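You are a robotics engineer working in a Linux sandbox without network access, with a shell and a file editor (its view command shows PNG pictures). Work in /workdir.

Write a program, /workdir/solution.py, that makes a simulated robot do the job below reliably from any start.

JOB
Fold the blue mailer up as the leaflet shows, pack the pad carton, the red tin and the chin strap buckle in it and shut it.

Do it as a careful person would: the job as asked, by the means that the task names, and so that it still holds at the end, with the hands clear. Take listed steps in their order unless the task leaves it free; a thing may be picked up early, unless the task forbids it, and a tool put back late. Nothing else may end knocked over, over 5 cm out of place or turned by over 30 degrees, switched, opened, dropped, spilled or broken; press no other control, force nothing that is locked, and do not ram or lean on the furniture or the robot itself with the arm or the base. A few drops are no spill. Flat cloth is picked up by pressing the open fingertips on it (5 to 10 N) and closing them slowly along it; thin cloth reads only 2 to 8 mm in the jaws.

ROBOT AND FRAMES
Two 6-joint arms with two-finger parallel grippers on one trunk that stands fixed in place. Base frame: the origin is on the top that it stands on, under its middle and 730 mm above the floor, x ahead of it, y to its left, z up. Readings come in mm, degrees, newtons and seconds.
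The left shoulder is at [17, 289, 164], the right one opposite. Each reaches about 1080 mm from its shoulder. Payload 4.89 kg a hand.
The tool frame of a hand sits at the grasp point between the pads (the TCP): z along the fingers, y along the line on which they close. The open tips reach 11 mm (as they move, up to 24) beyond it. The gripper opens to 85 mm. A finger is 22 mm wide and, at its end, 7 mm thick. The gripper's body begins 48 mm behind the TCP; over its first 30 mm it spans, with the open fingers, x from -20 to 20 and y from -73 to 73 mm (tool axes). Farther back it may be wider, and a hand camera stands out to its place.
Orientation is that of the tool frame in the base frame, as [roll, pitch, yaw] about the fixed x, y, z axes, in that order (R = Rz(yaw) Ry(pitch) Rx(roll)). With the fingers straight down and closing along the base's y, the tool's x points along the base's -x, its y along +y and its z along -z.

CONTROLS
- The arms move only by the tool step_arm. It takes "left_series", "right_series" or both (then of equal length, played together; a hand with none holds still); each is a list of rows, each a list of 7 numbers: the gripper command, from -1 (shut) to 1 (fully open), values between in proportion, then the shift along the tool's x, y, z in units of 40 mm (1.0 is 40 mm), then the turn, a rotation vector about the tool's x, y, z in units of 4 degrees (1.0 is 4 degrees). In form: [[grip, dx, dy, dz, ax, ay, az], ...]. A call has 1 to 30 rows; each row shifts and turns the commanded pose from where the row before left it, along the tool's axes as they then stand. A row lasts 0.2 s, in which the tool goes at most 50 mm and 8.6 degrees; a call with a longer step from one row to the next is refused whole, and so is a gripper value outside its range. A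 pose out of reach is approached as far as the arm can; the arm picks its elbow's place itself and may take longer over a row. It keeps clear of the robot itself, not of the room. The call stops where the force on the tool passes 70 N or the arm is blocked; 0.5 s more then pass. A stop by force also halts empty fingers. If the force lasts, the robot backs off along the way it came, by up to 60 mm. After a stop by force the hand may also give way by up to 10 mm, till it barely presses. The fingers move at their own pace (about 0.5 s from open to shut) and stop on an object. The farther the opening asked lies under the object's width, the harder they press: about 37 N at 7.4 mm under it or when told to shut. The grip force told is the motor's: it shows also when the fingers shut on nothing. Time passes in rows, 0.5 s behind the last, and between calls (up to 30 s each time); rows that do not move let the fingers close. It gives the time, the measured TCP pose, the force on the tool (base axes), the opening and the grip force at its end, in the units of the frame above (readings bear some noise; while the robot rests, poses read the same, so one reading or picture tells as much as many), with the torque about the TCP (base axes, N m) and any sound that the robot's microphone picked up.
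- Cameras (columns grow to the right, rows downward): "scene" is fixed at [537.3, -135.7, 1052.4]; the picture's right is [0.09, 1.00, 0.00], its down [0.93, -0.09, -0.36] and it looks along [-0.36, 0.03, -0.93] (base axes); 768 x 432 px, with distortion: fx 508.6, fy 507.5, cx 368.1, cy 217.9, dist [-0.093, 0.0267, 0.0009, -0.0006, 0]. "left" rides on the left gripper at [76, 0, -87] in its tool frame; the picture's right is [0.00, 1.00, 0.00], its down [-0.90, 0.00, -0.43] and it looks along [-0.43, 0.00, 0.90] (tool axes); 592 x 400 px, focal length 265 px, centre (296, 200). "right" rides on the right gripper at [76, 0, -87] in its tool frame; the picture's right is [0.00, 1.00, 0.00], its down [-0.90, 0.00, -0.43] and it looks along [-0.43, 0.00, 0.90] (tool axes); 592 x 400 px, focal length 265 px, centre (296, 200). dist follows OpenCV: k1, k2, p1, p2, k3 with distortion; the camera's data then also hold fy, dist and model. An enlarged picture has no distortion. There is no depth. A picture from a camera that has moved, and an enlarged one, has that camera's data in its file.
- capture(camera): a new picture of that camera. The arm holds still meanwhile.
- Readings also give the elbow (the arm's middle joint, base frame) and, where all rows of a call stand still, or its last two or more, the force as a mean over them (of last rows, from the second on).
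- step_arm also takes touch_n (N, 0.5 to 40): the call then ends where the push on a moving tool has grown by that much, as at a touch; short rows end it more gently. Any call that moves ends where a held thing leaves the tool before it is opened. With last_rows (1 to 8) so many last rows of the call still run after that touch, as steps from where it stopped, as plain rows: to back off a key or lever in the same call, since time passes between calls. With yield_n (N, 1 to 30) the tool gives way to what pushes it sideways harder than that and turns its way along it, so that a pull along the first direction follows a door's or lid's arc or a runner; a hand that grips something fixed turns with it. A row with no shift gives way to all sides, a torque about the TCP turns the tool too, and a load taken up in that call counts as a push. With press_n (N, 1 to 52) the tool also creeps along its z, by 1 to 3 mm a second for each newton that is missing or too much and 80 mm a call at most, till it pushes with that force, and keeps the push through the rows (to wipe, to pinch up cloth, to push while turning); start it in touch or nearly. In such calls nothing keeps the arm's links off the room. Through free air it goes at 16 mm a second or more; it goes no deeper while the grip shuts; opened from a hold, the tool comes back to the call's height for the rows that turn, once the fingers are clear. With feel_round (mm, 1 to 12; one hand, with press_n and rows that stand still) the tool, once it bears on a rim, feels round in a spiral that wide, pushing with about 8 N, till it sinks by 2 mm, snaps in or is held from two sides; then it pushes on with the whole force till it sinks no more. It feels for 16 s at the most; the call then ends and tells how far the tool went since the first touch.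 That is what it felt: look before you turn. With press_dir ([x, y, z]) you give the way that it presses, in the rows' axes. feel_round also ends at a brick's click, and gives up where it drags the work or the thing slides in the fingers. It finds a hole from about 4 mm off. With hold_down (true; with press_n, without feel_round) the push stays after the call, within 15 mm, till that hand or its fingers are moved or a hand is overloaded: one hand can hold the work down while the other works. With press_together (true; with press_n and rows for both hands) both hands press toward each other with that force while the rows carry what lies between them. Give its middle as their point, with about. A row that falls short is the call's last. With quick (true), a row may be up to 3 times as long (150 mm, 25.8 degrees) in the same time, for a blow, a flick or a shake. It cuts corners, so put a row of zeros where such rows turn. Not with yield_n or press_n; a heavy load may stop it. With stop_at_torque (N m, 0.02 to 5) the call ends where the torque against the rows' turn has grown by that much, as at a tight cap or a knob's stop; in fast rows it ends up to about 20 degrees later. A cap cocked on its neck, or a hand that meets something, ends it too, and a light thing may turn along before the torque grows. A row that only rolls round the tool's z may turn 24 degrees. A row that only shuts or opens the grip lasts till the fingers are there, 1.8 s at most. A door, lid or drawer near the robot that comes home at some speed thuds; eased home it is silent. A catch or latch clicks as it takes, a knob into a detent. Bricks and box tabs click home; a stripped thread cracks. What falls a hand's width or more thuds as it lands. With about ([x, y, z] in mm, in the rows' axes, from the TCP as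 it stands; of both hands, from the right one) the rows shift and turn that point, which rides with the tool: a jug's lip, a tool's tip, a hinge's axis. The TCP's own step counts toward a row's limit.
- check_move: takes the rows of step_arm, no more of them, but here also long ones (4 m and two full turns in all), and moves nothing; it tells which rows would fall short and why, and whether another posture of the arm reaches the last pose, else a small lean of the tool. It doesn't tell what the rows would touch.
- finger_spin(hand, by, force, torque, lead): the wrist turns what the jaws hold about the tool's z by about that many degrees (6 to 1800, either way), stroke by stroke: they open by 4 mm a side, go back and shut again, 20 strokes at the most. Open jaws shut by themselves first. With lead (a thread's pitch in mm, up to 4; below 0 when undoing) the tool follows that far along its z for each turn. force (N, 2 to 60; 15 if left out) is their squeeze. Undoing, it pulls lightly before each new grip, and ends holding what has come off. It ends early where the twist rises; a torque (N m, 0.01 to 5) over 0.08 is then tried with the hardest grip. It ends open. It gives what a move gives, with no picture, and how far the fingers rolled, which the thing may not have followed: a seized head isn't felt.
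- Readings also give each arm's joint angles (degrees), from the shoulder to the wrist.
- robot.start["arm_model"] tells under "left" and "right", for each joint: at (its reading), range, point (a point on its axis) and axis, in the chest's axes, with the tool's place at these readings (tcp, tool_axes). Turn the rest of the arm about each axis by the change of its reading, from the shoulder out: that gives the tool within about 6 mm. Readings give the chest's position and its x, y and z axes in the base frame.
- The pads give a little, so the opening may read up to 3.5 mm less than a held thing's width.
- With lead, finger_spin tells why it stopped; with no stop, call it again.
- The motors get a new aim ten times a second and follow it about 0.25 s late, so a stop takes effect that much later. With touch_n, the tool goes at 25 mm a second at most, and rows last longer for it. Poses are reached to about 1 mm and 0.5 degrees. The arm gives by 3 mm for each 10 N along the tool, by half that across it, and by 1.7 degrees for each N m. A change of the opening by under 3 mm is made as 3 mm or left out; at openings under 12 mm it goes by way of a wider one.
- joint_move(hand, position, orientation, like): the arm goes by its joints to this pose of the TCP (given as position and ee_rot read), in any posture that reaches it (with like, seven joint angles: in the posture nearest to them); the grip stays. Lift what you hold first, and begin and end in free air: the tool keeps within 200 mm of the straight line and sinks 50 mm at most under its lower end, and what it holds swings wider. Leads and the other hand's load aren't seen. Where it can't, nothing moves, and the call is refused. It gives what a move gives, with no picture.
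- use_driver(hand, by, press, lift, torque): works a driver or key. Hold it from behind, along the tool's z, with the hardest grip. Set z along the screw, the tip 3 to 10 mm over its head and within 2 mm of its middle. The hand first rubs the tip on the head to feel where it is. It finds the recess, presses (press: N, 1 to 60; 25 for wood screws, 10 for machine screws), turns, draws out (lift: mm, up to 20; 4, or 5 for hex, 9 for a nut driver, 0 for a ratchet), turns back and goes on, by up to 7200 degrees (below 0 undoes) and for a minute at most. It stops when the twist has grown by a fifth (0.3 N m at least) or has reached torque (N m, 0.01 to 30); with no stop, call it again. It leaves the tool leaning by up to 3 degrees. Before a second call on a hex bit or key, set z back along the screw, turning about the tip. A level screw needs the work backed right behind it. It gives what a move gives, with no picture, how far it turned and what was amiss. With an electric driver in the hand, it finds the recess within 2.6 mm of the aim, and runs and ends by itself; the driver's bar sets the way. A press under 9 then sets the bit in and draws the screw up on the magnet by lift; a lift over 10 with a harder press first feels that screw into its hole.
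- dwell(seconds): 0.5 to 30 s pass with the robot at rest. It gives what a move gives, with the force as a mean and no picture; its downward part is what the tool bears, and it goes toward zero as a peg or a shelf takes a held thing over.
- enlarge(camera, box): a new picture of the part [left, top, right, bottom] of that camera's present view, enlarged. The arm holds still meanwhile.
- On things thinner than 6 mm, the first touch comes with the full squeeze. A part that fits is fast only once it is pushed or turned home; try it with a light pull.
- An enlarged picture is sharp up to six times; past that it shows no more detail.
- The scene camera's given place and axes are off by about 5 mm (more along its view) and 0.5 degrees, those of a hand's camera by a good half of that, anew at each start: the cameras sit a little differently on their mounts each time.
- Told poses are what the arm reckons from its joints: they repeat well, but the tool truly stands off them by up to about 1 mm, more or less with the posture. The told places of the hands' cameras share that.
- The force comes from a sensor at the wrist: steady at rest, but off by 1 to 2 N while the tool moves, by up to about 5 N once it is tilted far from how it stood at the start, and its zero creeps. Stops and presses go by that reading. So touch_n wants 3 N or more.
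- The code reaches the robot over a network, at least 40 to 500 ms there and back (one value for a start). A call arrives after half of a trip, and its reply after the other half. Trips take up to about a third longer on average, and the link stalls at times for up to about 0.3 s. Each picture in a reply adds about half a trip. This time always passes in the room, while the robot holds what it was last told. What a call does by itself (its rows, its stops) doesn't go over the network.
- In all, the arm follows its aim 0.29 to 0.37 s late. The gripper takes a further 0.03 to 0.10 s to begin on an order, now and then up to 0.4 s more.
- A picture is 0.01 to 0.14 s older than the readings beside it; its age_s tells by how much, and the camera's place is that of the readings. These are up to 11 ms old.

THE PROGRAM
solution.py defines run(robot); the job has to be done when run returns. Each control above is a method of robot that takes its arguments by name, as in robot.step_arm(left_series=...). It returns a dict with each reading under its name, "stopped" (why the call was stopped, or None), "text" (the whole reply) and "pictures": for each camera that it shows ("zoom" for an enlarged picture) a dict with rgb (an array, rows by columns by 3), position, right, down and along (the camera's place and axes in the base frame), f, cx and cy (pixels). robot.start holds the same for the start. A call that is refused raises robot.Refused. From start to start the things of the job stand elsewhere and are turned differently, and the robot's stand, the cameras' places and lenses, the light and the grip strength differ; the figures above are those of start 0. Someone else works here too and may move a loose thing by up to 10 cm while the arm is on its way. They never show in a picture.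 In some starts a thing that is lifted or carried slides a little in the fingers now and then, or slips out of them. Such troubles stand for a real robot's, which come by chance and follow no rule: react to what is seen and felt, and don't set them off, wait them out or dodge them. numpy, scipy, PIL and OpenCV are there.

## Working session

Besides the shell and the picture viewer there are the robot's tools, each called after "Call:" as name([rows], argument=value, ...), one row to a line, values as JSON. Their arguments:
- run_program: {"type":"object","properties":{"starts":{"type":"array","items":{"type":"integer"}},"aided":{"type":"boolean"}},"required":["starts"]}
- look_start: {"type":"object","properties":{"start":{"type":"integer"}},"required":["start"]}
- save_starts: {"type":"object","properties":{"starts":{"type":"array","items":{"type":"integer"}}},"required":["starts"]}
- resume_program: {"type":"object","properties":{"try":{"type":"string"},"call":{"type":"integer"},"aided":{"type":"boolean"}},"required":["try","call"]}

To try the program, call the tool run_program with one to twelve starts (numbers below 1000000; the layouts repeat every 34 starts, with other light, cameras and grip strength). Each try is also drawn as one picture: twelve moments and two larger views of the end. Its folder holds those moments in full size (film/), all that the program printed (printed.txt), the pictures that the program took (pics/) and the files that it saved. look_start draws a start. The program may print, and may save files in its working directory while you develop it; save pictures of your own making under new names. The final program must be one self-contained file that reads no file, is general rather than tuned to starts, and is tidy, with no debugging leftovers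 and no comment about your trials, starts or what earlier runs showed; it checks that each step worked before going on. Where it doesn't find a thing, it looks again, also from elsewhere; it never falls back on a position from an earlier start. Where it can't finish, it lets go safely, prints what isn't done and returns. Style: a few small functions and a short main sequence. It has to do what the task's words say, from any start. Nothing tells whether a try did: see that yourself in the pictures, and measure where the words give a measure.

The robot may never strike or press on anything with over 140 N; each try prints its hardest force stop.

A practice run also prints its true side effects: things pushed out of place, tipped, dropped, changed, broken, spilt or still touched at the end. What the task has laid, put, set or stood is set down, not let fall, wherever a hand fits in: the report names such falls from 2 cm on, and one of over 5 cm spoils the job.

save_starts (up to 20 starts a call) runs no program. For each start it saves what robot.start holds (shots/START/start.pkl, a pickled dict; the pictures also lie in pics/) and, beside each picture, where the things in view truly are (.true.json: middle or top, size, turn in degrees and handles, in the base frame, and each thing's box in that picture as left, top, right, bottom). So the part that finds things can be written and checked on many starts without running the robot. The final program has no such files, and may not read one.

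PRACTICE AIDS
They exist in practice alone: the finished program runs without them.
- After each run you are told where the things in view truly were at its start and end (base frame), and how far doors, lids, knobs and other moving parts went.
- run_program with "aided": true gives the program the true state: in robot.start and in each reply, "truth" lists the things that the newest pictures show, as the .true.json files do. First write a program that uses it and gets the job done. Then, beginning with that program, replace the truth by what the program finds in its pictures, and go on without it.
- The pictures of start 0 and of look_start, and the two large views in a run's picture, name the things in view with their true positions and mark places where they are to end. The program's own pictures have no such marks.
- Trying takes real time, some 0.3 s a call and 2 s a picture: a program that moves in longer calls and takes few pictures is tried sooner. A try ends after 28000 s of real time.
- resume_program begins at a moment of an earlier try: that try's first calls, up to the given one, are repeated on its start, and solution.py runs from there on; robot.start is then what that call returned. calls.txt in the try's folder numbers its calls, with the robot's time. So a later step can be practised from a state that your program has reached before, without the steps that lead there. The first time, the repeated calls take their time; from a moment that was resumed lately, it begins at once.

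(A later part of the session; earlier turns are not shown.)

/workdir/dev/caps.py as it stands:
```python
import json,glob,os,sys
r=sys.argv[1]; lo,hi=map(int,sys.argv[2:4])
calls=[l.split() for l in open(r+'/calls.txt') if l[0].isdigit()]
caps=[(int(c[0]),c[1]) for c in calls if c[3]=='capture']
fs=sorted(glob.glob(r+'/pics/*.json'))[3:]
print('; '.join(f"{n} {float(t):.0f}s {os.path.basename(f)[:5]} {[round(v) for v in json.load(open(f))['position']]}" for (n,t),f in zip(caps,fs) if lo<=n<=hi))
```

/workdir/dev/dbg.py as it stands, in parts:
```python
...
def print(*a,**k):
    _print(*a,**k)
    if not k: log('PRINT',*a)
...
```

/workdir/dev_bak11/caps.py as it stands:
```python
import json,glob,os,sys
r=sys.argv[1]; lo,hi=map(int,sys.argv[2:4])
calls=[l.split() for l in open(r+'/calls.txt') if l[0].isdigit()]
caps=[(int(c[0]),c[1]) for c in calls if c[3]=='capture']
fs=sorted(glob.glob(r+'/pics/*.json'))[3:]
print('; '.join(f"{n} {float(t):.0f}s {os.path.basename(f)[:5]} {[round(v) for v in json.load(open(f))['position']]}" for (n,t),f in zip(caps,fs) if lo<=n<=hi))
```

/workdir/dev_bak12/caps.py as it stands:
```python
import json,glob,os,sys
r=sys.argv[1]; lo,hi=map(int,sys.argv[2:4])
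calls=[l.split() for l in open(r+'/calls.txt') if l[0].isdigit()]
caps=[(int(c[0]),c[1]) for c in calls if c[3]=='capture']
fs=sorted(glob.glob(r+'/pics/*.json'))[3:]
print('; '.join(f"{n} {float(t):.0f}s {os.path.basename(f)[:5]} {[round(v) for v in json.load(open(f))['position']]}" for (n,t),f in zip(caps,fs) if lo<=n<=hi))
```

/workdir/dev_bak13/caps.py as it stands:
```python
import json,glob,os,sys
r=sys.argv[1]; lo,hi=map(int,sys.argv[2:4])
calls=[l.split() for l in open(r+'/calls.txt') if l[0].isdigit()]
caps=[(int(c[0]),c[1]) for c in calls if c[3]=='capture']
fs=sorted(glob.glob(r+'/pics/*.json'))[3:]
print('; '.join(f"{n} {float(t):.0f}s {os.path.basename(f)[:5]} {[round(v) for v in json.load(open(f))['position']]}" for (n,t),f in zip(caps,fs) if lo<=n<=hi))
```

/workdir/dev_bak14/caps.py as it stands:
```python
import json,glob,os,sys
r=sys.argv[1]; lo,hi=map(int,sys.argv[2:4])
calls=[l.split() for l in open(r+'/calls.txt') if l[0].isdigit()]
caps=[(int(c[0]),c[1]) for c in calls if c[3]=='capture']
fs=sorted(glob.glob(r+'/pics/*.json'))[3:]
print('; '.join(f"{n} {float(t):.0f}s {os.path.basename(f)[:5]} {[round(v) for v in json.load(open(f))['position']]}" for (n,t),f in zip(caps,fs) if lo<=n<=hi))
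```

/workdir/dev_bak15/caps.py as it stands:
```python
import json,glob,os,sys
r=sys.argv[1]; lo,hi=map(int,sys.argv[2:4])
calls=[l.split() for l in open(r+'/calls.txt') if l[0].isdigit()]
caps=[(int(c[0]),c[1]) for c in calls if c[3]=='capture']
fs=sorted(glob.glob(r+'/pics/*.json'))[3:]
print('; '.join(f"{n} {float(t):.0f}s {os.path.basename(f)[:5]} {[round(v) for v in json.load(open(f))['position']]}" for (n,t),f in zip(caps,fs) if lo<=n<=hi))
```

```bash
cd /workdir && python3 dev/caps.py runs/099_start502 0 450; echo; python3 dev/caps.py runs/099_start501 0 450
```

```text
3 6s 004_l [289, 51, 381]; 5 10s 006_l [233, 20, 282]; 7 14s 009_l [260, 96, 351]; 9 17s 011_l [501, 207, 403]; 11 21s 014_r [289, -132, 383]; 13 25s 016_r [233, -100, 283]; 15 28s 019_r [260, -177, 352]; 17 32s 021_r [502, -288, 403]; 22 56s 029_r [189, -232, 203]; 30 69s 039_r [233, -312, 203]; 37 83s 048_l [207, 148, 176]; 45 98s 059_l [245, 187, 176]; 51 115s 068_r [304, -11, 343]; 65 150s 086_r [301, -12, 347]; 67 151s 088_r [284, -22, 377]; 69 153s 090_r [301, -13, 347]; 75 173s 098_r [297, -15, 347]; 103 236s 131_r [296, -16, 347]; 113 263s 143_r [246, -134, 347]; 137 339s 171_r [246, -135, 347]; 143 351s 177_r [244, -136, 348]; 165 406s 202_r [243, -135, 348]; 170 417s 207_l [208, -19, 348]; 192 472s 232_l [208, -20, 348]; 203 499s 244_r [246, -135, 347]; 210 513s 251_r [246, -135, 348]; 234 565s 277_r [244, -135, 347]; 245 593s 289_l [211, -22, 341]; 268 647s 313_l [210, -19, 348]; 274 663s 320_r [299, -267, 151]; 282 678s 328_r [371, -229, 153]; 288 697s 335_r [347, -243, 174]; 304 732s 352_r [246, -137, 347]; 309 745s 357_l [287, 214, 173]; 325 780s 374_l [211, -20, 348]; 329 788s 378_l [246, 186, 177]; 340 811s 390_l [210, -20, 347]; 349 831s 399_l [257, 28, 347]; 362 867s 413_l [259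, 28, 348]; 370 884s 421_r [252, -126, 344]; 385 924s 437_r [249, -129, 348]; 394 940s 446_r [249, -128, 347]; 407 977s 460_r [249, -126, 347]; 417 998s 470_l [196, -3, 348]; 422 1008s 476_r [226, -121, 348]; 439 1050s 493_r [376, -84, 324]

3 6s 004_l [289, 51, 381]; 5 10s 006_l [233, 19, 281]; 7 14s 009_l [260, 96, 351]; 9 17s 011_l [502, 207, 402]; 11 21s 014_r [291, -131, 382]; 13 25s 016_r [236, -100, 282]; 15 29s 019_r [262, -177, 352]; 17 32s 021_r [503, -288, 403]; 23 60s 030_r [378, -198, 173]; 31 75s 040_r [373, -246, 175]; 39 97s 051_l [409, 275, 175]; 47 113s 061_l [409, 343, 177]; 54 135s 071_r [337, -47, 348]; 82 199s 105_r [343, -72, 348]; 92 225s 117_r [291, -130, 347]; 116 304s 146_r [295, -135, 347]; 122 317s 153_r [293, -135, 347]; 144 372s 177_r [293, -136, 348]; 149 383s 183_l [253, -24, 348]; 171 440s 207_l [255, -22, 348]; 182 468s 219_r [294, -136, 347]; 189 482s 227_r [295, -136, 349]; 213 536s 253_r [296, -136, 348]; 224 564s 265_l [256, -25, 341]; 247 619s 290_l [257, -24, 347]; 252 633s 295_r [374, -247, 173]; 268 668s 312_r [297, -137, 348]; 273 682s 317_l [66, 57, 173]; 288 714s 333_l [256, -23, 346]; 293 727s 339_l [412, 345, 174]; 305 755s 351_l [255, -23, 347]; 314 775s 361_l [302, 27, 347]; 327 811s 375_l [302, 25, 348]; 335 829s 383_r [300, -127, 345]; 350 869s 399_r [296, -128, 347]; 359 885s 408_r [296, -128, 347]; 372 922s 422_r [296, -129, 347]; 382 943s 432_l [244, -6, 348]; 387 953s 438_r [272, -119, 347]; 404 996s 455_r [425, -82, 323]
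```

```bash
cd /workdir && sed -n 46,104p runs/099_start502/calls.txt | tr '\n' ';'; python3 - <<'E'
from PIL import Image
import glob
r='runs/099_start502/'
fs=[glob.glob(r+'pics/'+p+'*.png')[0] for p in ('068_r','086_r','098_r','131_r')]+[r+'film/03_121s.png',r+'film/04_184s.png']
im=Image.new('RGB',(592*3,800))
for i,f in enumerate(fs):
    a=Image.open(f).convert('RGB'); a.thumbnail((592,400)); im.paste(a,(592*(i%3),400*(i//3)))
im.save('tmp/a.png')
E
```

```text
46 101.3 s step_arm;47 105.3 s step_arm;48 106.6 s step_arm;49 108.3 s step_arm;50 114.9 s step_arm;51 115.0 s capture;52 121.4 s step_arm;53 122.5 s step_arm;54 124.9 s step_arm;55 126.4 s step_arm;56 127.9 s step_arm;57 129.4 s step_arm;58 131.9 s step_arm;59 133.6 s step_arm;60 136.2 s step_arm;61 138.5 s step_arm;62 140.2 s step_arm;63 142.9 s step_arm;64 149.5 s step_arm;65 149.6 s capture;66 151.2 s step_arm;67 151.4 s capture;68 153.1 s step_arm;69 153.2 s capture;70 159.9 s step_arm;71 163.6 s step_arm;72 164.9 s step_arm;73 166.7 s step_arm;74 173.2 s step_arm;75 173.3 s capture;76 179.7 s step_arm;77 181.1 s step_arm;78 183.6 s step_arm;79 185.1 s step_arm;80 186.7 s step_arm;81 188.8 s step_arm;82 190.6 s step_arm;83 192.3 s step_arm;84 194.0 s step_arm;85 195.7 s step_arm;86 197.5 s step_arm;87 199.0 s step_arm;88 200.1 s step_arm;89 201.4 s step_arm;90 202.8 s step_arm;91 204.6 s step_arm;92 206.5 s step_arm;93 210.5 s step_arm;94 216.1 s dwell;95 218.6 s step_arm;96 219.6 s step_arm;97 221.3 s step_arm;98 223.8 s step_arm;99 225.0 s step_arm;100 226.9 s step_arm;101 229.6 s step_arm;102 236.2 s step_arm;103 236.3 s capture;104 241.2 s step_arm;
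```

View /workdir/tmp/a.png

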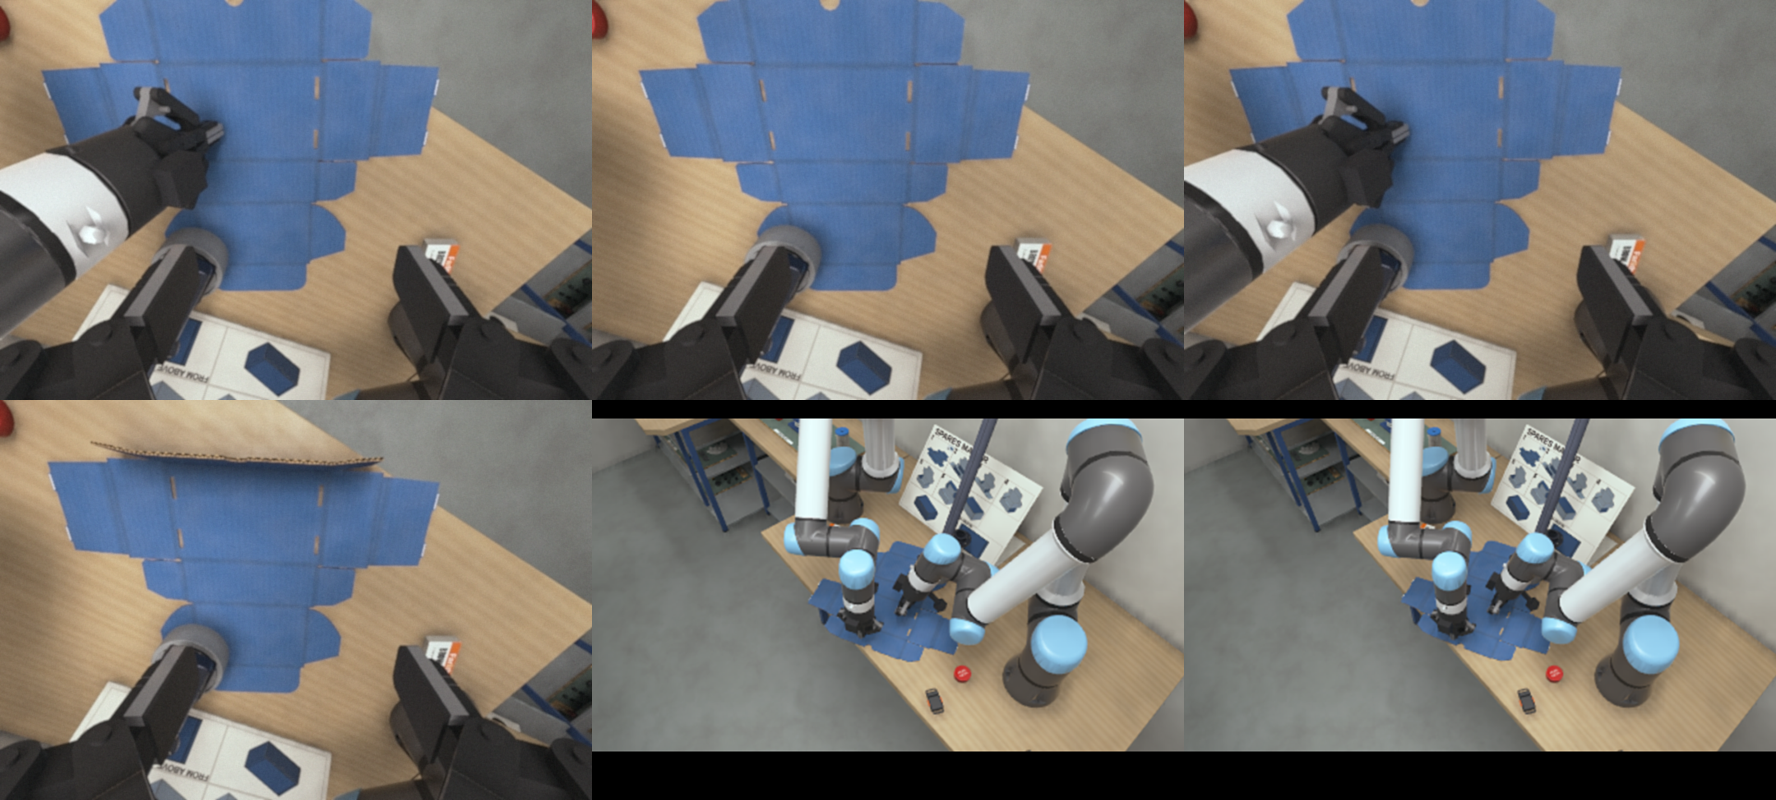

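```bash
cd /workdir && cat > solution.py <<'E'
def run(robot):
    print(robot.start['text'])
E
```

```text
(no output)
```

Call:
resume_program(try="099_start502", call=56)

```text
start 502: the program ran to its end; ended at 128 s after 0 calls; force stops 0; side effects: spares box is still touched; picture: runs/100_start502/film.png
truly, at the start (base frame, mm): blue mailer middle [228.0, 17.0, 2.0], turned 119.0 degrees; pad carton middle [113.0, -259.0, 9.0], turned -159.0 degrees; blue mailer inside top [225.0, 15.0, 3.0], turned 119.0 degrees; chin strap buckle middle [306.0, 219.0, 8.0], turned -142.0 degrees; sanding block middle [710.0, 728.0, 185.0], turned -6.0 degrees; blue mailer left front ear middle [359.0, -42.0, 2.0], turned to -0.0 degrees (shut 90.0, open 0.0); blue mailer left inner wall middle [322.0, -153.0, 2.0], turned to 0.0 degrees (shut 90.0, open 0.0); blue mailer left wall top middle [305.0, -123.0, 2.0], turned to 0.0 degrees (shut 90.0, open 0.0); blue mailer left outer wall middle [288.0, -92.0, 2.0], turned to -0.0 degrees (shut 90.0, open 0.0); blue mailer front wall middle [305.0, 59.0, 2.0], turned to 0.0 degrees (shut 90.0, open 0.0)
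truly, at the end (base frame, mm): blue mailer middle [229.0, 17.0, 2.0], turned 119.0 degrees; pad carton middle [165.0, -336.0, 9.0], turned -153.0 degrees; blue mailer inside top [225.0, 15.0, 3.0], turned 119.0 degrees; red tin middle [191.0, 293.0, 9.0], turned 167.0 degrees; chin strap buckle middle [297.0, 300.0, 8.0], turned -115.0 degrees; blue mailer front wall middle [305.0, 59.0, 2.0], turned to 0.0 degrees (shut 90.0, open 0.0); blue mailer back wall middle [151.0, -26.0, 2.0], turned to 0.0 degrees (shut 90.0, open 0.0); blue mailer right outer wall middle [168.0, 126.0, 2.0], turned to 0.1 degrees (shut 90.0, open 0.0); blue mailer left front ear middle [360.0, -43.0, 2.0], turned to -0.0 degrees (shut 90.0, open 0.0); blue mailer right back ear middle [97.0, 76.0, 2.0], turned to 0.1 degrees (shut 90.0, open 0.0); blue mailer right wall top middle [152.0, 157.0, 2.0], turned to -0.0 degrees (shut 90.0, open 0.0); blue mailer right front ear middle [249.0, 159.0, 2.0], turned to 0.0 degrees (shut 90.0, open 0.0); blue mailer right inner wall middle [135.0, 187.0, 2.0], turned to -0.0 degrees (shut 90.0, open 0.0); blue mailer lid middle [76.0, -67.0, 2.0], turned to -0.0 degrees (shut 90.0, open 0.0); blue mailer left outer wall middle [289.0, -93.0, 2.0], turned to 0.0 degrees (shut 90.0, open 0.0); blue mailer right lid wing middle [25.0, 25.0, 2.0], turned to 0.0 degrees (shut 90.0, open 0.0)
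truly, parts that move: blue mailer left front ear turns from 90 (shut) to 0 (open) degrees: -0 at the start, -0 to -0 on the way, -0 at the end; blue mailer left inner wall turns from 90 (shut) to 0 (open) degrees: 0 at the start, 0 to 0 on the way, 0 at the end; blue mailer left wall top turns from 90 (shut) to 0 (open) degrees: 0 at the start, 0 to 0 on the way, -0 at the end; blue mailer left outer wall turns from 90 (shut) to 0 (open) degrees: -0 at the start, -0 to -0 on the way, 0 at the end; blue mailer front wall turns from 90 (shut) to 0 (open) degrees: 0 at the start, 0 to 0 on the way, 0 at the end; blue mailer right front ear turns from 90 (shut) to 0 (open) degrees: -0 at the start, -0 to -0 on the way, 0 at the end; blue mailer right outer wall turns from 90 (shut) to 0 (open) degrees: -0 at the start, -0 to 0.1 on the way, 0.1 at the end; blue mailer right wall top turns from 90 (shut) to 0 (open) degrees: 0 at the start, 0 to 0 on the way, -0 at the end
t: 127.9
left_position: [193.8, 46.0, 28.3]
left_ee_rot: [173.6, 17.4, 117.5]
left_contact_force: [-4.7, 6.6, 48.7]
left_still pressing with: 48
left_wrist_torque: [0.37, 0.09, 0.03]
left_finger_gap: 0.0
left_finger_force: 17.0
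left_joint angles: [52.8, 7.0, 0.0, 149.5, 174.7, 93.4, -9.3]
left_elbow: [86.1, 375.0, 586.1]
right_position: [359.3, 57.4, 24.9]
right_ee_rot: [-180.0, 0.0, -151.0]
right_contact_force: [0.4, 0.3, 0.0]
right_wrist_torque: [-0.04, 0.07, -0.02]
right_finger_gap: 0.0
right_finger_force: 20.0
right_joint angles: [44.2, 24.6, 0.0, 111.8, 136.4, 90.0, 15.2]
right_elbow: [182.0, -291.9, 551.1]
right joints allow a turn about the tool's z of: [160.0, -190.0]
chest position: [0.1, 0.2, 164.2]
chest axes: [[1.0, 0.0, 0.0003], [0.0, 1.0, 0.0001], [-0.0003, -0.0001, 1.0]]
```

Call:
resume_program(try="099_start502", call=57)

```text
start 502: the program ran to its end; ended at 129 s after 0 calls; force stops 1, the hardest at 70 N; side effects: spares box is still touched; picture: runs/101_start502/film.png
truly, at the start (base frame, mm): blue mailer middle [228.0, 17.0, 2.0], turned 119.0 degrees; pad carton middle [113.0, -259.0, 9.0], turned -159.0 degrees; blue mailer inside top [225.0, 15.0, 3.0], turned 119.0 degrees; chin strap buckle middle [306.0, 219.0, 8.0], turned -142.0 degrees; sanding block middle [710.0, 728.0, 185.0], turned -6.0 degrees; blue mailer left front ear middle [359.0, -42.0, 2.0], turned to -0.0 degrees (shut 90.0, open 0.0); blue mailer left inner wall middle [322.0, -153.0, 2.0], turned to 0.0 degrees (shut 90.0, open 0.0); blue mailer left wall top middle [305.0, -123.0, 2.0], turned to 0.0 degrees (shut 90.0, open 0.0); blue mailer left outer wall middle [288.0, -92.0, 2.0], turned to -0.0 degrees (shut 90.0, open 0.0); blue mailer front wall middle [305.0, 59.0, 2.0], turned to 0.0 degrees (shut 90.0, open 0.0)
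truly, at the end (base frame, mm): blue mailer middle [227.0, 16.0, 2.0], turned 118.0 degrees; pad carton middle [165.0, -336.0, 9.0], turned -153.0 degrees; blue mailer inside top [223.0, 14.0, 3.0], turned 118.0 degrees; red tin middle [191.0, 293.0, 9.0], turned 167.0 degrees; chin strap buckle middle [297.0, 300.0, 8.0], turned -115.0 degrees; blue mailer front wall middle [304.0, 57.0, 2.0], turned to 0.0 degrees (shut 90.0, open 0.0); blue mailer back wall middle [149.0, -25.0, 2.0], turned to 0.0 degrees (shut 90.0, open 0.0); blue mailer right outer wall middle [168.0, 127.0, 2.0], turned to 0.4 degrees (shut 90.0, open 0.0); blue mailer left front ear middle [357.0, -45.0, 2.0], turned to 0.0 degrees (shut 90.0, open 0.0); blue mailer right back ear middle [96.0, 77.0, 2.0], turned to 0.1 degrees (shut 90.0, open 0.0); blue mailer right wall top middle [152.0, 157.0, 2.0], turned to -0.0 degrees (shut 90.0, open 0.0); blue mailer right front ear middle [250.0, 158.0, 2.0], turned to 0.0 degrees (shut 90.0, open 0.0); blue mailer right inner wall middle [136.0, 188.0, 2.0], turned to -0.0 degrees (shut 90.0, open 0.0); blue mailer left outer wall middle [285.0, -94.0, 2.0], turned to 0.2 degrees (shut 90.0, open 0.0); blue mailer lid middle [72.0, -65.0, 2.0], turned to -0.0 degrees (shut 90.0, open 0.0); blue mailer right lid wing middle [23.0, 27.0, 2.0], turned to 0.0 degrees (shut 90.0, open 0.0)
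truly, parts that move: blue mailer left front ear turns from 90 (shut) to 0 (open) degrees: -0 at the start, -0 to -0 on the way, 0 at the end; blue mailer left inner wall turns from 90 (shut) to 0 (open) degrees: 0 at the start, 0 to 0 on the way, 0 at the end; blue mailer left wall top turns from 90 (shut) to 0 (open) degrees: 0 at the start, 0 to 0 on the way, 0 at the end; blue mailer left outer wall turns from 90 (shut) to 0 (open) degrees: -0 at the start, -0 to 0.2 on the way, 0.2 at the end; blue mailer front wall turns from 90 (shut) to 0 (open) degrees: 0 at the start, 0 to 0 on the way, 0 at the end; blue mailer back wall turns from 90 (shut) to 0 (open) degrees: 0 at the start, 0 to 0 on the way, 0 at the end; blue mailer right outer wall turns from 90 (shut) to 0 (open) degrees: 0.1 at the start, 0.1 to 0.4 on the way, 0.4 at the end; blue mailer right back ear turns from 90 (shut) to 0 (open) degrees: 0.1 at the start, 0.1 to 0.1 on the way, 0.1 at the end
t: 129.4
left_position: [193.6, 45.4, 29.2]
left_ee_rot: [173.8, 17.3, 117.5]
left_contact_force: [-0.8, -0.9, 3.1]
left_mean force: [-4.9, 6.42, 49.03]
left_wrist_torque: [0.0, -0.06, 0.02]
left_finger_gap: 0.0
left_finger_force: 20.3
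left_joint angles: [52.7, 6.7, 0.0, 149.3, 174.1, 93.2, -9.4]
left_elbow: [85.0, 376.0, 586.0]
right_position: [354.9, 54.6, 25.4]
right_ee_rot: [-179.9, 0.9, -151.1]
right_contact_force: [0.3, 0.1, -0.3]
right_mean force: [4.69, 3.1, 0.15]
right_wrist_torque: [-0.02, 0.04, -0.02]
right_finger_gap: 0.0
right_finger_force: 20.7
right_joint angles: [44.4, 23.9, 0.0, 113.1, 137.8, 90.3, 15.5]
right_elbow: [178.0, -295.1, 553.1]
right joints allow a turn about the tool's z of: [160.0, -190.0]
chest position: [0.1, 0.1, 164.2]
chest axes: [[1.0, -0.0001, 0.0], [0.0001, 1.0, 0.0001], [0.0, -0.0001, 1.0]]
stops so far: 1, the hardest at 70 N
stopped in row 5 (left hand): the force on the tool passed its limit at 70 N (the readings are from after the stop); the commanded pose is now the measured one
```

```bash
cd /workdir && cp tmp/final_v7.py solution.py
```

```text
(no output)
```

```bash
cd /workdir && cmp solution.py tmp/final_v7.py && echo same
```

```text
same
```

Call:
run_program(starts=[513,514,515,516,517,518,519,520,589,522,523,524])

```text
start 513: the program ran to its end; ended at 1158 s after 446 calls; force stops 0; side effects: none; picture: runs/102_start513/film.png
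truly, at the start (base frame, mm): blue mailer middle [253.0, -30.0, 2.0], turned 91.0 degrees; pad carton middle [-5.0, -256.0, 9.0], turned 95.0 degrees; blue mailer inside top [249.0, -31.0, 3.0], turned 91.0 degrees; red tin middle [170.0, 230.0, 9.0], turned -98.0 degrees; chin strap buckle middle [241.0, 331.0, 8.0], turned -136.0 degrees; blue mailer left front ear middle [342.0, -143.0, 2.0], turned to -0.0 degrees (shut 90.0, open 0.0); blue mailer front wall middle [341.0, -28.0, 2.0], turned to -0.0 degrees (shut 90.0, open 0.0); blue mailer right front ear middle [337.0, 87.0, 2.0], turned to -0.0 degrees (shut 90.0, open 0.0); blue mailer left outer wall middle [256.0, -155.0, 2.0], turned to -0.0 degrees (shut 90.0, open 0.0); blue mailer left wall top middle [257.0, -190.0, 2.0], turned to 0.0 degrees (shut 90.0, open 0.0); blue mailer right inner wall middle [248.0, 164.0, 2.0], turned to 0.0 degrees (shut 90.0, open 0.0); blue mailer left inner wall middle [258.0, -224.0, 2.0], turned to 0.0 degrees (shut 90.0, open 0.0); blue mailer right wall top middle [249.0, 129.0, 2.0], turned to 0.0 degrees (shut 90.0, open 0.0); blue mailer right outer wall middle [250.0, 95.0, 2.0], turned to -0.0 degrees (shut 90.0, open 0.0)
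truly, at the end (base frame, mm): blue mailer middle [262.0, -51.0, 2.0], turned -76.0 degrees; pad carton middle [275.0, -101.0, 12.0], turned -160.0 degrees; blue mailer inside top [266.0, -50.0, 3.0], turned -76.0 degrees; red tin middle [269.0, 10.0, 12.0], turned -159.0 degrees; chin strap buckle middle [252.0, -40.0, 11.0], turned 15.0 degrees; blue mailer right wall top middle [284.0, -139.0, 65.0], turned to 86.8 degrees (shut 90.0, open 0.0); blue mailer right outer wall middle [285.0, -142.0, 33.0], turned to 89.6 degrees (shut 90.0, open 0.0); blue mailer right lid wing middle [283.0, -130.0, 39.0], turned to 91.0 degrees (shut 90.0, open 0.0); blue mailer right inner wall middle [283.0, -135.0, 34.0], turned to 92.5 degrees (shut 90.0, open 0.0); blue mailer right front ear middle [253.0, -146.0, 32.0], turned to 89.5 degrees (shut 90.0, open 0.0); blue mailer lid middle [263.0, -51.0, 62.0], turned to 91.5 degrees (shut 90.0, open 0.0); blue mailer back wall middle [317.0, -38.0, 33.0], turned to 90.9 degrees (shut 90.0, open 0.0); blue mailer left wall top middle [241.0, 36.0, 65.0], turned to 87.7 degrees (shut 90.0, open 0.0); blue mailer tuck flap middle [210.0, -64.0, 32.0], turned to 88.1 degrees (shut 90.0, open 0.0); blue mailer front wall middle [207.0, -65.0, 33.0], turned to 89.3 degrees (shut 90.0, open 0.0); blue mailer left outer wall middle [240.0, 40.0, 33.0], turned to 89.6 degrees (shut 90.0, open 0.0)
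truly, parts that move: blue mailer left front ear turns from 90 (shut) to 0 (open) degrees: -0 at the start, -24.5 to 145.6 on the way, 89.5 at the end; blue mailer front wall turns from 90 (shut) to 0 (open) degrees: -0 at the start, -0 to 145.3 on the way, 89.3 at the end; blue mailer right front ear turns from 90 (shut) to 0 (open) degrees: -0 at the start, -24.5 to 147 on the way, 89.5 at the end; blue mailer left outer wall turns from 90 (shut) to 0 (open) degrees: -0 at the start, -0 to 90.4 on the way, 89.6 at the end; blue mailer left wall top turns from 90 (shut) to 0 (open) degrees: 0 at the start, -0.7 to 99.5 on the way, 87.7 at the end; blue mailer right inner wall turns from 90 (shut) to 0 (open) degrees: 0 at the start, 0 to 108.9 on the way, 92.5 at the end; blue mailer left inner wall turns from 90 (shut) to 0 (open) degrees: 0 at the start, 0 to 109.2 on the way, 91.6 at the end; blue mailer right wall top turns from 90 (shut) to 0 (open) degrees: 0 at the start, 0 to 97.9 on the way, 86.8 at the end
The mailer is folded, packed and shut.

start 514: the program ran to its end; ended at 1006 s after 392 calls; force stops 0; side effects: none; picture: runs/102_start514/film.png
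truly, at the start (base frame, mm): blue mailer middle [232.0, 57.0, 2.0], turned 78.0 degrees; pad carton middle [59.0, -234.0, 9.0], turned -86.0 degrees; blue mailer inside top [228.0, 58.0, 3.0], turned 78.0 degrees; red tin middle [330.0, 318.0, 9.0], turned 106.0 degrees; chin strap buckle middle [129.0, 293.0, 8.0], turned -42.0 degrees; vice jaw middle [430.0, 552.0, 240.0], slid to -0.0 (shut 0.0, open 80.0); vice screw bar middle [430.0, 478.0, 216.0], turned to -0.0 degrees (shut 0.0, open 200.0); sanding block middle [760.0, 678.0, 185.0], turned -6.0 degrees; masking tape middle [665.0, 838.0, 183.0], turned -90.0 degrees; blue mailer front wall middle [318.0, 39.0, 2.0], turned to 0.0 degrees (shut 90.0, open 0.0); left finishing bench drawer middle [721.0, 746.0, 48.0], slid to 0.0 (shut 0.0, open 415.0); blue mailer right front ear middle [340.0, 152.0, 2.0], turned to -0.0 degrees (shut 90.0, open 0.0); blue mailer left front ear middle [293.0, -73.0, 2.0], turned to -0.0 degrees (shut 90.0, open 0.0); blue mailer right outer wall middle [258.0, 179.0, 2.0], turned to -0.0 degrees (shut 90.0, open 0.0); blue mailer right wall top middle [265.0, 214.0, 2.0], turned to 0.0 degrees (shut 90.0, open 0.0); blue mailer left outer wall middle [206.0, -65.0, 2.0], turned to -0.0 degrees (shut 90.0, open 0.0)
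truly, at the end (base frame, mm): blue mailer middle [310.0, -51.0, 2.0], turned -76.0 degrees; pad carton middle [322.0, -103.0, 12.0], turned 18.0 degrees; blue mailer inside top [314.0, -50.0, 3.0], turned -76.0 degrees; red tin middle [317.0, 9.0, 12.0], turned 56.0 degrees; chin strap buckle middle [302.0, -42.0, 11.0], turned -165.0 degrees; vice screw bar middle [430.0, 478.0, 216.0], turned to -0.0 degrees (shut 0.0, open 200.0); vice jaw middle [430.0, 552.0, 240.0], slid to -0.0 (shut 0.0, open 80.0); blue mailer right wall top middle [333.0, -138.0, 65.0], turned to 86.1 degrees (shut 90.0, open 0.0); blue mailer right outer wall middle [333.0, -141.0, 33.0], turned to 89.6 degrees (shut 90.0, open 0.0); blue mailer right lid wing middle [332.0, -130.0, 39.0], turned to 90.4 degrees (shut 90.0, open 0.0); blue mailer right inner wall middle [332.0, -134.0, 34.0], turned to 93.2 degrees (shut 90.0, open 0.0); blue mailer right front ear middle [302.0, -146.0, 32.0], turned to 89.5 degrees (shut 90.0, open 0.0); blue mailer lid middle [311.0, -51.0, 62.0], turned to 91.5 degrees (shut 90.0, open 0.0); blue mailer left wall top middle [288.0, 37.0, 65.0], turned to 87.2 degrees (shut 90.0, open 0.0); blue mailer back wall middle [365.0, -37.0, 33.0], turned to 90.9 degrees (shut 90.0, open 0.0); blue mailer tuck flap middle [258.0, -64.0, 32.0], turned to 88.1 degrees (shut 90.0, open 0.0)
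truly, parts that move: vice jaw slides from 0 (shut) to 80 (open) mm: -0 at the start, -0 to -0 on the way, -0 at the end; vice screw bar turns from 0 (shut) to 200 (open) degrees: -0 at the start, -0 to -0 on the way, -0 at the end; blue mailer front wall turns from 90 (shut) to 0 (open) degrees: 0 at the start, 0 to 146 on the way, 89.4 at the end; left finishing bench drawer slides from 0 (shut) to 415 (open) mm: 0 at the start, 0 to 0 on the way, 0 at the end; blue mailer right front ear turns from 90 (shut) to 0 (open) degrees: -0 at the start, -26.3 to 143.8 on the way, 89.5 at the end; blue mailer left front ear turns from 90 (shut) to 0 (open) degrees: -0 at the start, -26.3 to 144.6 on the way, 89.5 at the end; blue mailer right outer wall turns from 90 (shut) to 0 (open) degrees: -0 at the start, -0 to 90.4 on the way, 89.6 at the end; blue mailer right wall top turns from 90 (shut) to 0 (open) degrees: 0 at the start, 0 to 99.3 on the way, 86.1 at the end
The mailer is folded, packed and shut.

start 515: the program ran to its end; ended at 1130 s after 439 calls; force stops 0; side effects: none; picture: runs/102_start515/film.png
truly, at the start (base frame, mm): blue mailer middle [225.0, 10.0, 2.0], turned 103.0 degrees; pad carton middle [142.0, -269.0, 9.0], turned 165.0 degrees; blue mailer inside top [221.0, 9.0, 3.0], turned 103.0 degrees; red tin middle [64.0, 159.0, 9.0], turned 12.0 degrees; chin strap buckle middle [267.0, 283.0, 8.0], turned -141.0 degrees; vice screw bar middle [380.0, 528.0, 216.0], turned to -0.0 degrees (shut 0.0, open 200.0); vice jaw middle [380.0, 602.0, 240.0], slid to -0.0 (shut 0.0, open 80.0); blue mailer right front ear middle [284.0, 142.0, 2.0], turned to -0.0 degrees (shut 90.0, open 0.0); blue mailer left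 front ear middle [336.0, -82.0, 2.0], turned to -0.0 degrees (shut 90.0, open 0.0); blue mailer front wall middle [311.0, 30.0, 2.0], turned to 0.0 degrees (shut 90.0, open 0.0); blue mailer left inner wall middle [269.0, -179.0, 2.0], turned to 0.0 degrees (shut 90.0, open 0.0); blue mailer right inner wall middle [181.0, 199.0, 2.0], turned to 0.0 degrees (shut 90.0, open 0.0); blue mailer right wall top middle [189.0, 166.0, 2.0], turned to 0.0 degrees (shut 90.0, open 0.0)
truly, at the end (base frame, mm): blue mailer middle [263.0, -52.0, 2.0], turned -76.0 degrees; pad carton middle [275.0, -101.0, 12.0], turned 20.0 degrees; blue mailer inside top [266.0, -51.0, 3.0], turned -76.0 degrees; red tin middle [272.0, 8.0, 12.0], turned -157.0 degrees; chin strap buckle middle [252.0, -43.0, 11.0], turned 14.0 degrees; vice screw bar middle [380.0, 528.0, 216.0], turned to -0.0 degrees (shut 0.0, open 200.0); blue mailer right wall top middle [285.0, -139.0, 65.0], turned to 87.4 degrees (shut 90.0, open 0.0); vice jaw middle [380.0, 602.0, 240.0], slid to -0.0 (shut 0.0, open 80.0); blue mailer right outer wall middle [286.0, -143.0, 33.0], turned to 89.6 degrees (shut 90.0, open 0.0); blue mailer right lid wing middle [284.0, -131.0, 39.0], turned to 91.4 degrees (shut 90.0, open 0.0); blue mailer right inner wall middle [284.0, -136.0, 34.0], turned to 91.9 degrees (shut 90.0, open 0.0); blue mailer right front ear middle [254.0, -147.0, 32.0], turned to 89.5 degrees (shut 90.0, open 0.0); blue mailer lid middle [263.0, -52.0, 62.0], turned to 91.5 degrees (shut 90.0, open 0.0); blue mailer back wall middle [317.0, -38.0, 33.0], turned to 90.9 degrees (shut 90.0, open 0.0); blue mailer left wall top middle [240.0, 35.0, 65.0], turned to 87.2 degrees (shut 90.0, open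 0.0); blue mailer tuck flap middle [210.0, -65.0, 32.0], turned to 88.1 degrees (shut 90.0, open 0.0)
truly, parts that move: vice screw bar turns from 0 (shut) to 200 (open) degrees: -0 at the start, -0 to -0 on the way, -0 at the end; vice jaw slides from 0 (shut) to 80 (open) mm: -0 at the start, -0 to -0 on the way, -0 at the end; blue mailer right front ear turns from 90 (shut) to 0 (open) degrees: -0 at the start, -24.2 to 145.7 on the way, 89.5 at the end; blue mailer left front ear turns from 90 (shut) to 0 (open) degrees: -0 at the start, -24.2 to 145.1 on the way, 89.5 at the end; blue mailer front wall turns from 90 (shut) to 0 (open) degrees: 0 at the start, 0 to 145.2 on the way, 89.3 at the end; blue mailer left inner wall turns from 90 (shut) to 0 (open) degrees: 0 at the start, 0 to 109.9 on the way, 92.1 at the end; blue mailer right inner wall turns from 90 (shut) to 0 (open) degrees: 0 at the start, 0 to 110.6 on the way, 91.9 at the end; blue mailer right wall top turns from 90 (shut) to 0 (open) degrees: 0 at the start, 0 to 98.5 on the way, 87.4 at the end
The mailer is folded, packed and shut.

start 516: the program ran to its end; ended at 1052 s after 436 calls; force stops 0; side effects: none; picture: runs/102_start516/film.png
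truly, at the start (base frame, mm): blue mailer middle [264.0, 57.0, 2.0], turned 92.0 degrees; pad carton middle [83.0, -261.0, 9.0], turned 36.0 degrees; blue mailer inside top [260.0, 57.0, 3.0], turned 92.0 degrees; red tin middle [129.0, 285.0, 9.0], turned 4.0 degrees; chin strap buckle middle [63.0, 272.0, 8.0], turned -91.0 degrees; vice screw bar middle [380.0, 528.0, 216.0], turned to -0.0 degrees (shut 0.0, open 200.0); vice jaw middle [380.0, 603.0, 240.0], slid to -0.0 (shut 0.0, open 80.0); blue mailer front wall middle [352.0, 60.0, 2.0], turned to -0.0 degrees (shut 90.0, open 0.0); blue mailer left front ear middle [354.0, -55.0, 2.0], turned to -0.0 degrees (shut 90.0, open 0.0); sanding block middle [710.0, 728.0, 185.0], turned -6.0 degrees; blue mailer right front ear middle [347.0, 175.0, 2.0], turned to -0.0 degrees (shut 90.0, open 0.0); blue mailer left outer wall middle [268.0, -67.0, 2.0], turned to -0.0 degrees (shut 90.0, open 0.0); blue mailer left wall top middle [269.0, -102.0, 2.0], turned to 0.0 degrees (shut 90.0, open 0.0); blue mailer right inner wall middle [258.0, 251.0, 2.0], turned to 0.0 degrees (shut 90.0, open 0.0); blue mailer left inner wall middle [270.0, -137.0, 2.0], turned to 0.0 degrees (shut 90.0, open 0.0)
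truly, at the end (base frame, mm): blue mailer middle [263.0, -52.0, 2.0], turned -76.0 degrees; pad carton middle [275.0, -102.0, 12.0], turned -161.0 degrees; blue mailer inside top [267.0, -51.0, 3.0], turned -76.0 degrees; red tin middle [271.0, 7.0, 12.0], turned 163.0 degrees; chin strap buckle middle [252.0, -45.0, 11.0], turned -165.0 degrees; vice screw bar middle [380.0, 528.0, 216.0], turned to -0.0 degrees (shut 0.0, open 200.0); blue mailer right wall top middle [284.0, -140.0, 65.0], turned to 88.7 degrees (shut 90.0, open 0.0); vice jaw middle [380.0, 603.0, 240.0], slid to -0.0 (shut 0.0, open 80.0); blue mailer right outer wall middle [285.0, -143.0, 33.0], turned to 89.6 degrees (shut 90.0, open 0.0); blue mailer right lid wing middle [283.0, -131.0, 39.0], turned to 91.5 degrees (shut 90.0, open 0.0); blue mailer right inner wall middle [283.0, -136.0, 34.0], turned to 90.6 degrees (shut 90.0, open 0.0); blue mailer right front ear middle [253.0, -147.0, 32.0], turned to 89.5 degrees (shut 90.0, open 0.0); blue mailer lid middle [263.0, -52.0, 62.0], turned to 91.5 degrees (shut 90.0, open 0.0); blue mailer back wall middle [317.0, -39.0, 33.0], turned to 90.9 degrees (shut 90.0, open 0.0); blue mailer left wall top middle [241.0, 35.0, 65.0], turned to 88.6 degrees (shut 90.0, open 0.0); blue mailer tuck flap middle [210.0, -65.0, 32.0], turned to 88.1 degrees (shut 90.0, open 0.0)
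truly, parts that move: vice screw bar turns from 0 (shut) to 200 (open) degrees: -0 at the start, -0 to -0 on the way, -0 at the end; vice jaw slides from 0 (shut) to 80 (open) mm: -0 at the start, -0 to -0 on the way, -0 at the end; blue mailer front wall turns from 90 (shut) to 0 (open) degrees: -0 at the start, -0 to 145.9 on the way, 89.3 at the end; blue mailer left front ear turns from 90 (shut) to 0 (open) degrees: -0 at the start, -26 to 145 on the way, 89.5 at the end; blue mailer right front ear turns from 90 (shut) to 0 (open) degrees: -0 at the start, -26 to 144.9 on the way, 89.5 at the end; blue mailer left outer wall turns from 90 (shut) to 0 (open) degrees: -0 at the start, -0 to 90.4 on the way, 89.6 at the end; blue mailer left wall top turns from 90 (shut) to 0 (open) degrees: 0 at the start, -0.8 to 99.4 on the way, 88.6 at the end; blue mailer right inner wall turns from 90 (shut) to 0 (open) degrees: 0 at the start, 0 to 109.2 on the way, 90.6 at the end
The mailer is folded, packed and shut.

start 517: the program ran to its end; ended at 1178 s after 465 calls; force stops 0; side effects: none; picture: runs/102_start517/film.png
truly, at the start (base frame, mm): blue mailer middle [163.0, -19.0, 2.0], turned 77.0 degrees; pad carton middle [116.0, -305.0, 9.0], turned 159.0 degrees; blue mailer inside top [159.0, -18.0, 3.0], turned 77.0 degrees; red tin middle [106.0, 224.0, 9.0], turned 50.0 degrees; chin strap buckle middle [332.0, 166.0, 8.0], turned 38.0 degrees; vice screw bar middle [380.0, 528.0, 216.0], turned to -0.0 degrees (shut 0.0, open 200.0); vice jaw middle [380.0, 602.0, 240.0], slid to -0.0 (shut 0.0, open 80.0); blue mailer left front ear middle [220.0, -150.0, 2.0], turned to -0.0 degrees (shut 90.0, open 0.0)
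truly, at the end (base frame, mm): blue mailer middle [258.0, -50.0, 2.0], turned -76.0 degrees; pad carton middle [269.0, -101.0, 12.0], turned -161.0 degrees; blue mailer inside top [262.0, -49.0, 3.0], turned -76.0 degrees; red tin middle [267.0, 8.0, 12.0], turned -15.0 degrees; chin strap buckle middle [247.0, -39.0, 11.0], turned 15.0 degrees; vice jaw middle [380.0, 602.0, 240.0], slid to -0.0 (shut 0.0, open 80.0); blue mailer right wall top middle [280.0, -137.0, 65.0], turned to 87.6 degrees (shut 90.0, open 0.0); blue mailer right outer wall middle [281.0, -141.0, 33.0], turned to 89.6 degrees (shut 90.0, open 0.0); blue mailer right lid wing middle [279.0, -129.0, 39.0], turned to 90.8 degrees (shut 90.0, open 0.0); blue mailer right inner wall middle [279.0, -134.0, 34.0], turned to 91.7 degrees (shut 90.0, open 0.0); blue mailer right front ear middle [249.0, -145.0, 32.0], turned to 89.5 degrees (shut 90.0, open 0.0); blue mailer lid middle [259.0, -50.0, 62.0], turned to 91.5 degrees (shut 90.0, open 0.0); blue mailer back wall middle [312.0, -36.0, 33.0], turned to 90.9 degrees (shut 90.0, open 0.0); blue mailer left wall top middle [236.0, 37.0, 65.0], turned to 86.7 degrees (shut 90.0, open 0.0); blue mailer tuck flap middle [206.0, -63.0, 32.0], turned to 88.1 degrees (shut 90.0, open 0.0); blue mailer front wall middle [203.0, -64.0, 33.0], turned to 89.4 degrees (shut 90.0, open 0.0)
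truly, parts that move: vice screw bar turns from 0 (shut) to 200 (open) degrees: -0 at the start, -0 to -0 on the way, -0 at the end; vice jaw slides from 0 (shut) to 80 (open) mm: -0 at the start, -0 to -0 on the way, -0 at the end; blue mailer left front ear turns from 90 (shut) to 0 (open) degrees: -0 at the start, -27.2 to 144.9 on the way, 89.5 at the end; blue mailer right front ear turns from 90 (shut) to 0 (open) degrees: -0 at the start, -27.2 to 145 on the way, 89.5 at the end; blue mailer right inner wall turns from 90 (shut) to 0 (open) degrees: 0 at the start, 0 to 109.4 on the way, 91.7 at the end; blue mailer right wall top turns from 90 (shut) to 0 (open) degrees: 0 at the start, 0 to 98.7 on the way, 87.6 at the end; blue mailer right outer wall turns from 90 (shut) to 0 (open) degrees: -0 at the start, -0 to 90.4 on the way, 89.6 at the end; blue mailer right back ear turns from 90 (shut) to 0 (open) degrees: 0 at the start, -39.5 to 144.2 on the way, 89.5 at the end
The mailer is folded, packed and shut.

start 518: the program ran to its end; ended at 1045 s after 435 calls; force stops 0; side effects: none; picture: runs/102_start518/film.png
truly, at the start (base frame, mm): blue mailer middle [234.0, -94.0, 2.0], turned 53.0 degrees; pad carton middle [316.0, -286.0, 9.0], turned 25.0 degrees; blue mailer inside top [231.0, -92.0, 3.0], turned 53.0 degrees; red tin middle [160.0, 318.0, 9.0], turned 46.0 degrees; chin strap buckle middle [163.0, 222.0, 8.0], turned -164.0 degrees; blue mailer front wall middle [305.0, -146.0, 2.0], turned to 0.0 degrees (shut 90.0, open 0.0); blue mailer right front ear middle [373.0, -54.0, 2.0], turned to -0.0 degrees (shut 90.0, open 0.0); blue mailer right inner wall middle [350.0, 62.0, 2.0], turned to 0.0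 degrees (shut 90.0, open 0.0); blue mailer left front ear middle [235.0, -238.0, 2.0], turned to -0.0 degrees (shut 90.0, open 0.0); blue mailer right wall top middle [330.0, 34.0, 2.0], turned to 0.0 degrees (shut 90.0, open 0.0); blue mailer right outer wall middle [309.0, 6.0, 2.0], turned to -0.0 degrees (shut 90.0, open 0.0); blue mailer left outer wall middle [160.0, -194.0, 2.0], turned to -0.0 degrees (shut 90.0, open 0.0)
truly, at the end (base frame, mm): blue mailer middle [309.0, -52.0, 2.0], turned -76.0 degrees; pad carton middle [322.0, -102.0, 12.0], turned -162.0 degrees; blue mailer inside top [312.0, -51.0, 3.0], turned -76.0 degrees; red tin middle [320.0, 9.0, 12.0], turned -127.0 degrees; chin strap buckle middle [299.0, -42.0, 11.0], turned 14.0 degrees; blue mailer right wall top middle [331.0, -139.0, 65.0], turned to 88.1 degrees (shut 90.0, open 0.0); blue mailer right outer wall middle [332.0, -142.0, 33.0], turned to 89.6 degrees (shut 90.0, open 0.0); blue mailer right lid wing middle [330.0, -131.0, 39.0], turned to 90.8 degrees (shut 90.0, open 0.0); blue mailer right inner wall middle [330.0, -135.0, 34.0], turned to 91.2 degrees (shut 90.0, open 0.0); blue mailer right front ear middle [300.0, -147.0, 32.0], turned to 89.5 degrees (shut 90.0, open 0.0); blue mailer lid middle [309.0, -52.0, 62.0], turned to 91.5 degrees (shut 90.0, open 0.0); blue mailer back wall middle [363.0, -38.0, 33.0], turned to 90.9 degrees (shut 90.0, open 0.0); blue mailer left wall top middle [286.0, 36.0, 65.0], turned to 88.9 degrees (shut 90.0, open 0.0); blue mailer tuck flap middle [256.0, -65.0, 32.0], turned to 88.1 degrees (shut 90.0, open 0.0); blue mailer front wall middle [253.0, -66.0, 33.0], turned to 89.3 degrees (shut 90.0, open 0.0); blue mailer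 left outer wall middle [285.0, 39.0, 33.0], turned to 89.6 degrees (shut 90.0, open 0.0)
truly, parts that move: blue mailer front wall turns from 90 (shut) to 0 (open) degrees: 0 at the start, 0 to 147 on the way, 89.3 at the end; blue mailer right front ear turns from 90 (shut) to 0 (open) degrees: -0 at the start, -27.9 to 146.1 on the way, 89.5 at the end; blue mailer right inner wall turns from 90 (shut) to 0 (open) degrees: 0 at the start, 0 to 110.5 on the way, 91.2 at the end; blue mailer left front ear turns from 90 (shut) to 0 (open) degrees: -0 at the start, -27.9 to 145.2 on the way, 89.5 at the end; blue mailer right wall top turns from 90 (shut) to 0 (open) degrees: 0 at the start, 0 to 98.8 on the way, 88.1 at the end; blue mailer right outer wall turns from 90 (shut) to 0 (open) degrees: -0 at the start, -0 to 90.5 on the way, 89.6 at the end; blue mailer left outer wall turns from 90 (shut) to 0 (open) degrees: -0 at the start, -0.1 to 90.4 on the way, 89.6 at the end; blue mailer right back ear turns from 90 (shut) to 0 (open) degrees: 0 at the start, -36.5 to 144.6 on the way, 89.5 at the end
The mailer is folded, packed and shut.

start 519: the program ran to its end; ended at 1033 s after 392 calls; force stops 0; side effects: none; picture: runs/102_start519/film.png
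truly, at the start (base frame, mm): blue mailer middle [260.0, -99.0, 2.0], turned 120.0 degrees; pad carton middle [329.0, -392.0, 9.0], turned 114.0 degrees; blue mailer inside top [257.0, -101.0, 3.0], turned 120.0 degrees; red tin middle [286.0, 184.0, 9.0], turned 63.0 degrees; chin strap buckle middle [66.0, 164.0, 8.0], turned -171.0 degrees; blue mailer left inner wall middle [356.0, -268.0, 2.0], turned to 0.0 degrees (shut 90.0, open 0.0); blue mailer left wall top middle [339.0, -238.0, 2.0], turned to 0.0 degrees (shut 90.0, open 0.0); blue mailer front wall middle [336.0, -55.0, 2.0], turned to 0.0 degrees (shut 90.0, open 0.0); blue mailer left front ear middle [392.0, -156.0, 2.0], turned to -0.0 degrees (shut 90.0, open 0.0); blue mailer right front ear middle [278.0, 44.0, 2.0], turned to -0.0 degrees (shut 90.0, open 0.0); blue mailer left outer wall middle [322.0, -208.0, 2.0], turned to -0.0 degrees (shut 90.0, open 0.0)
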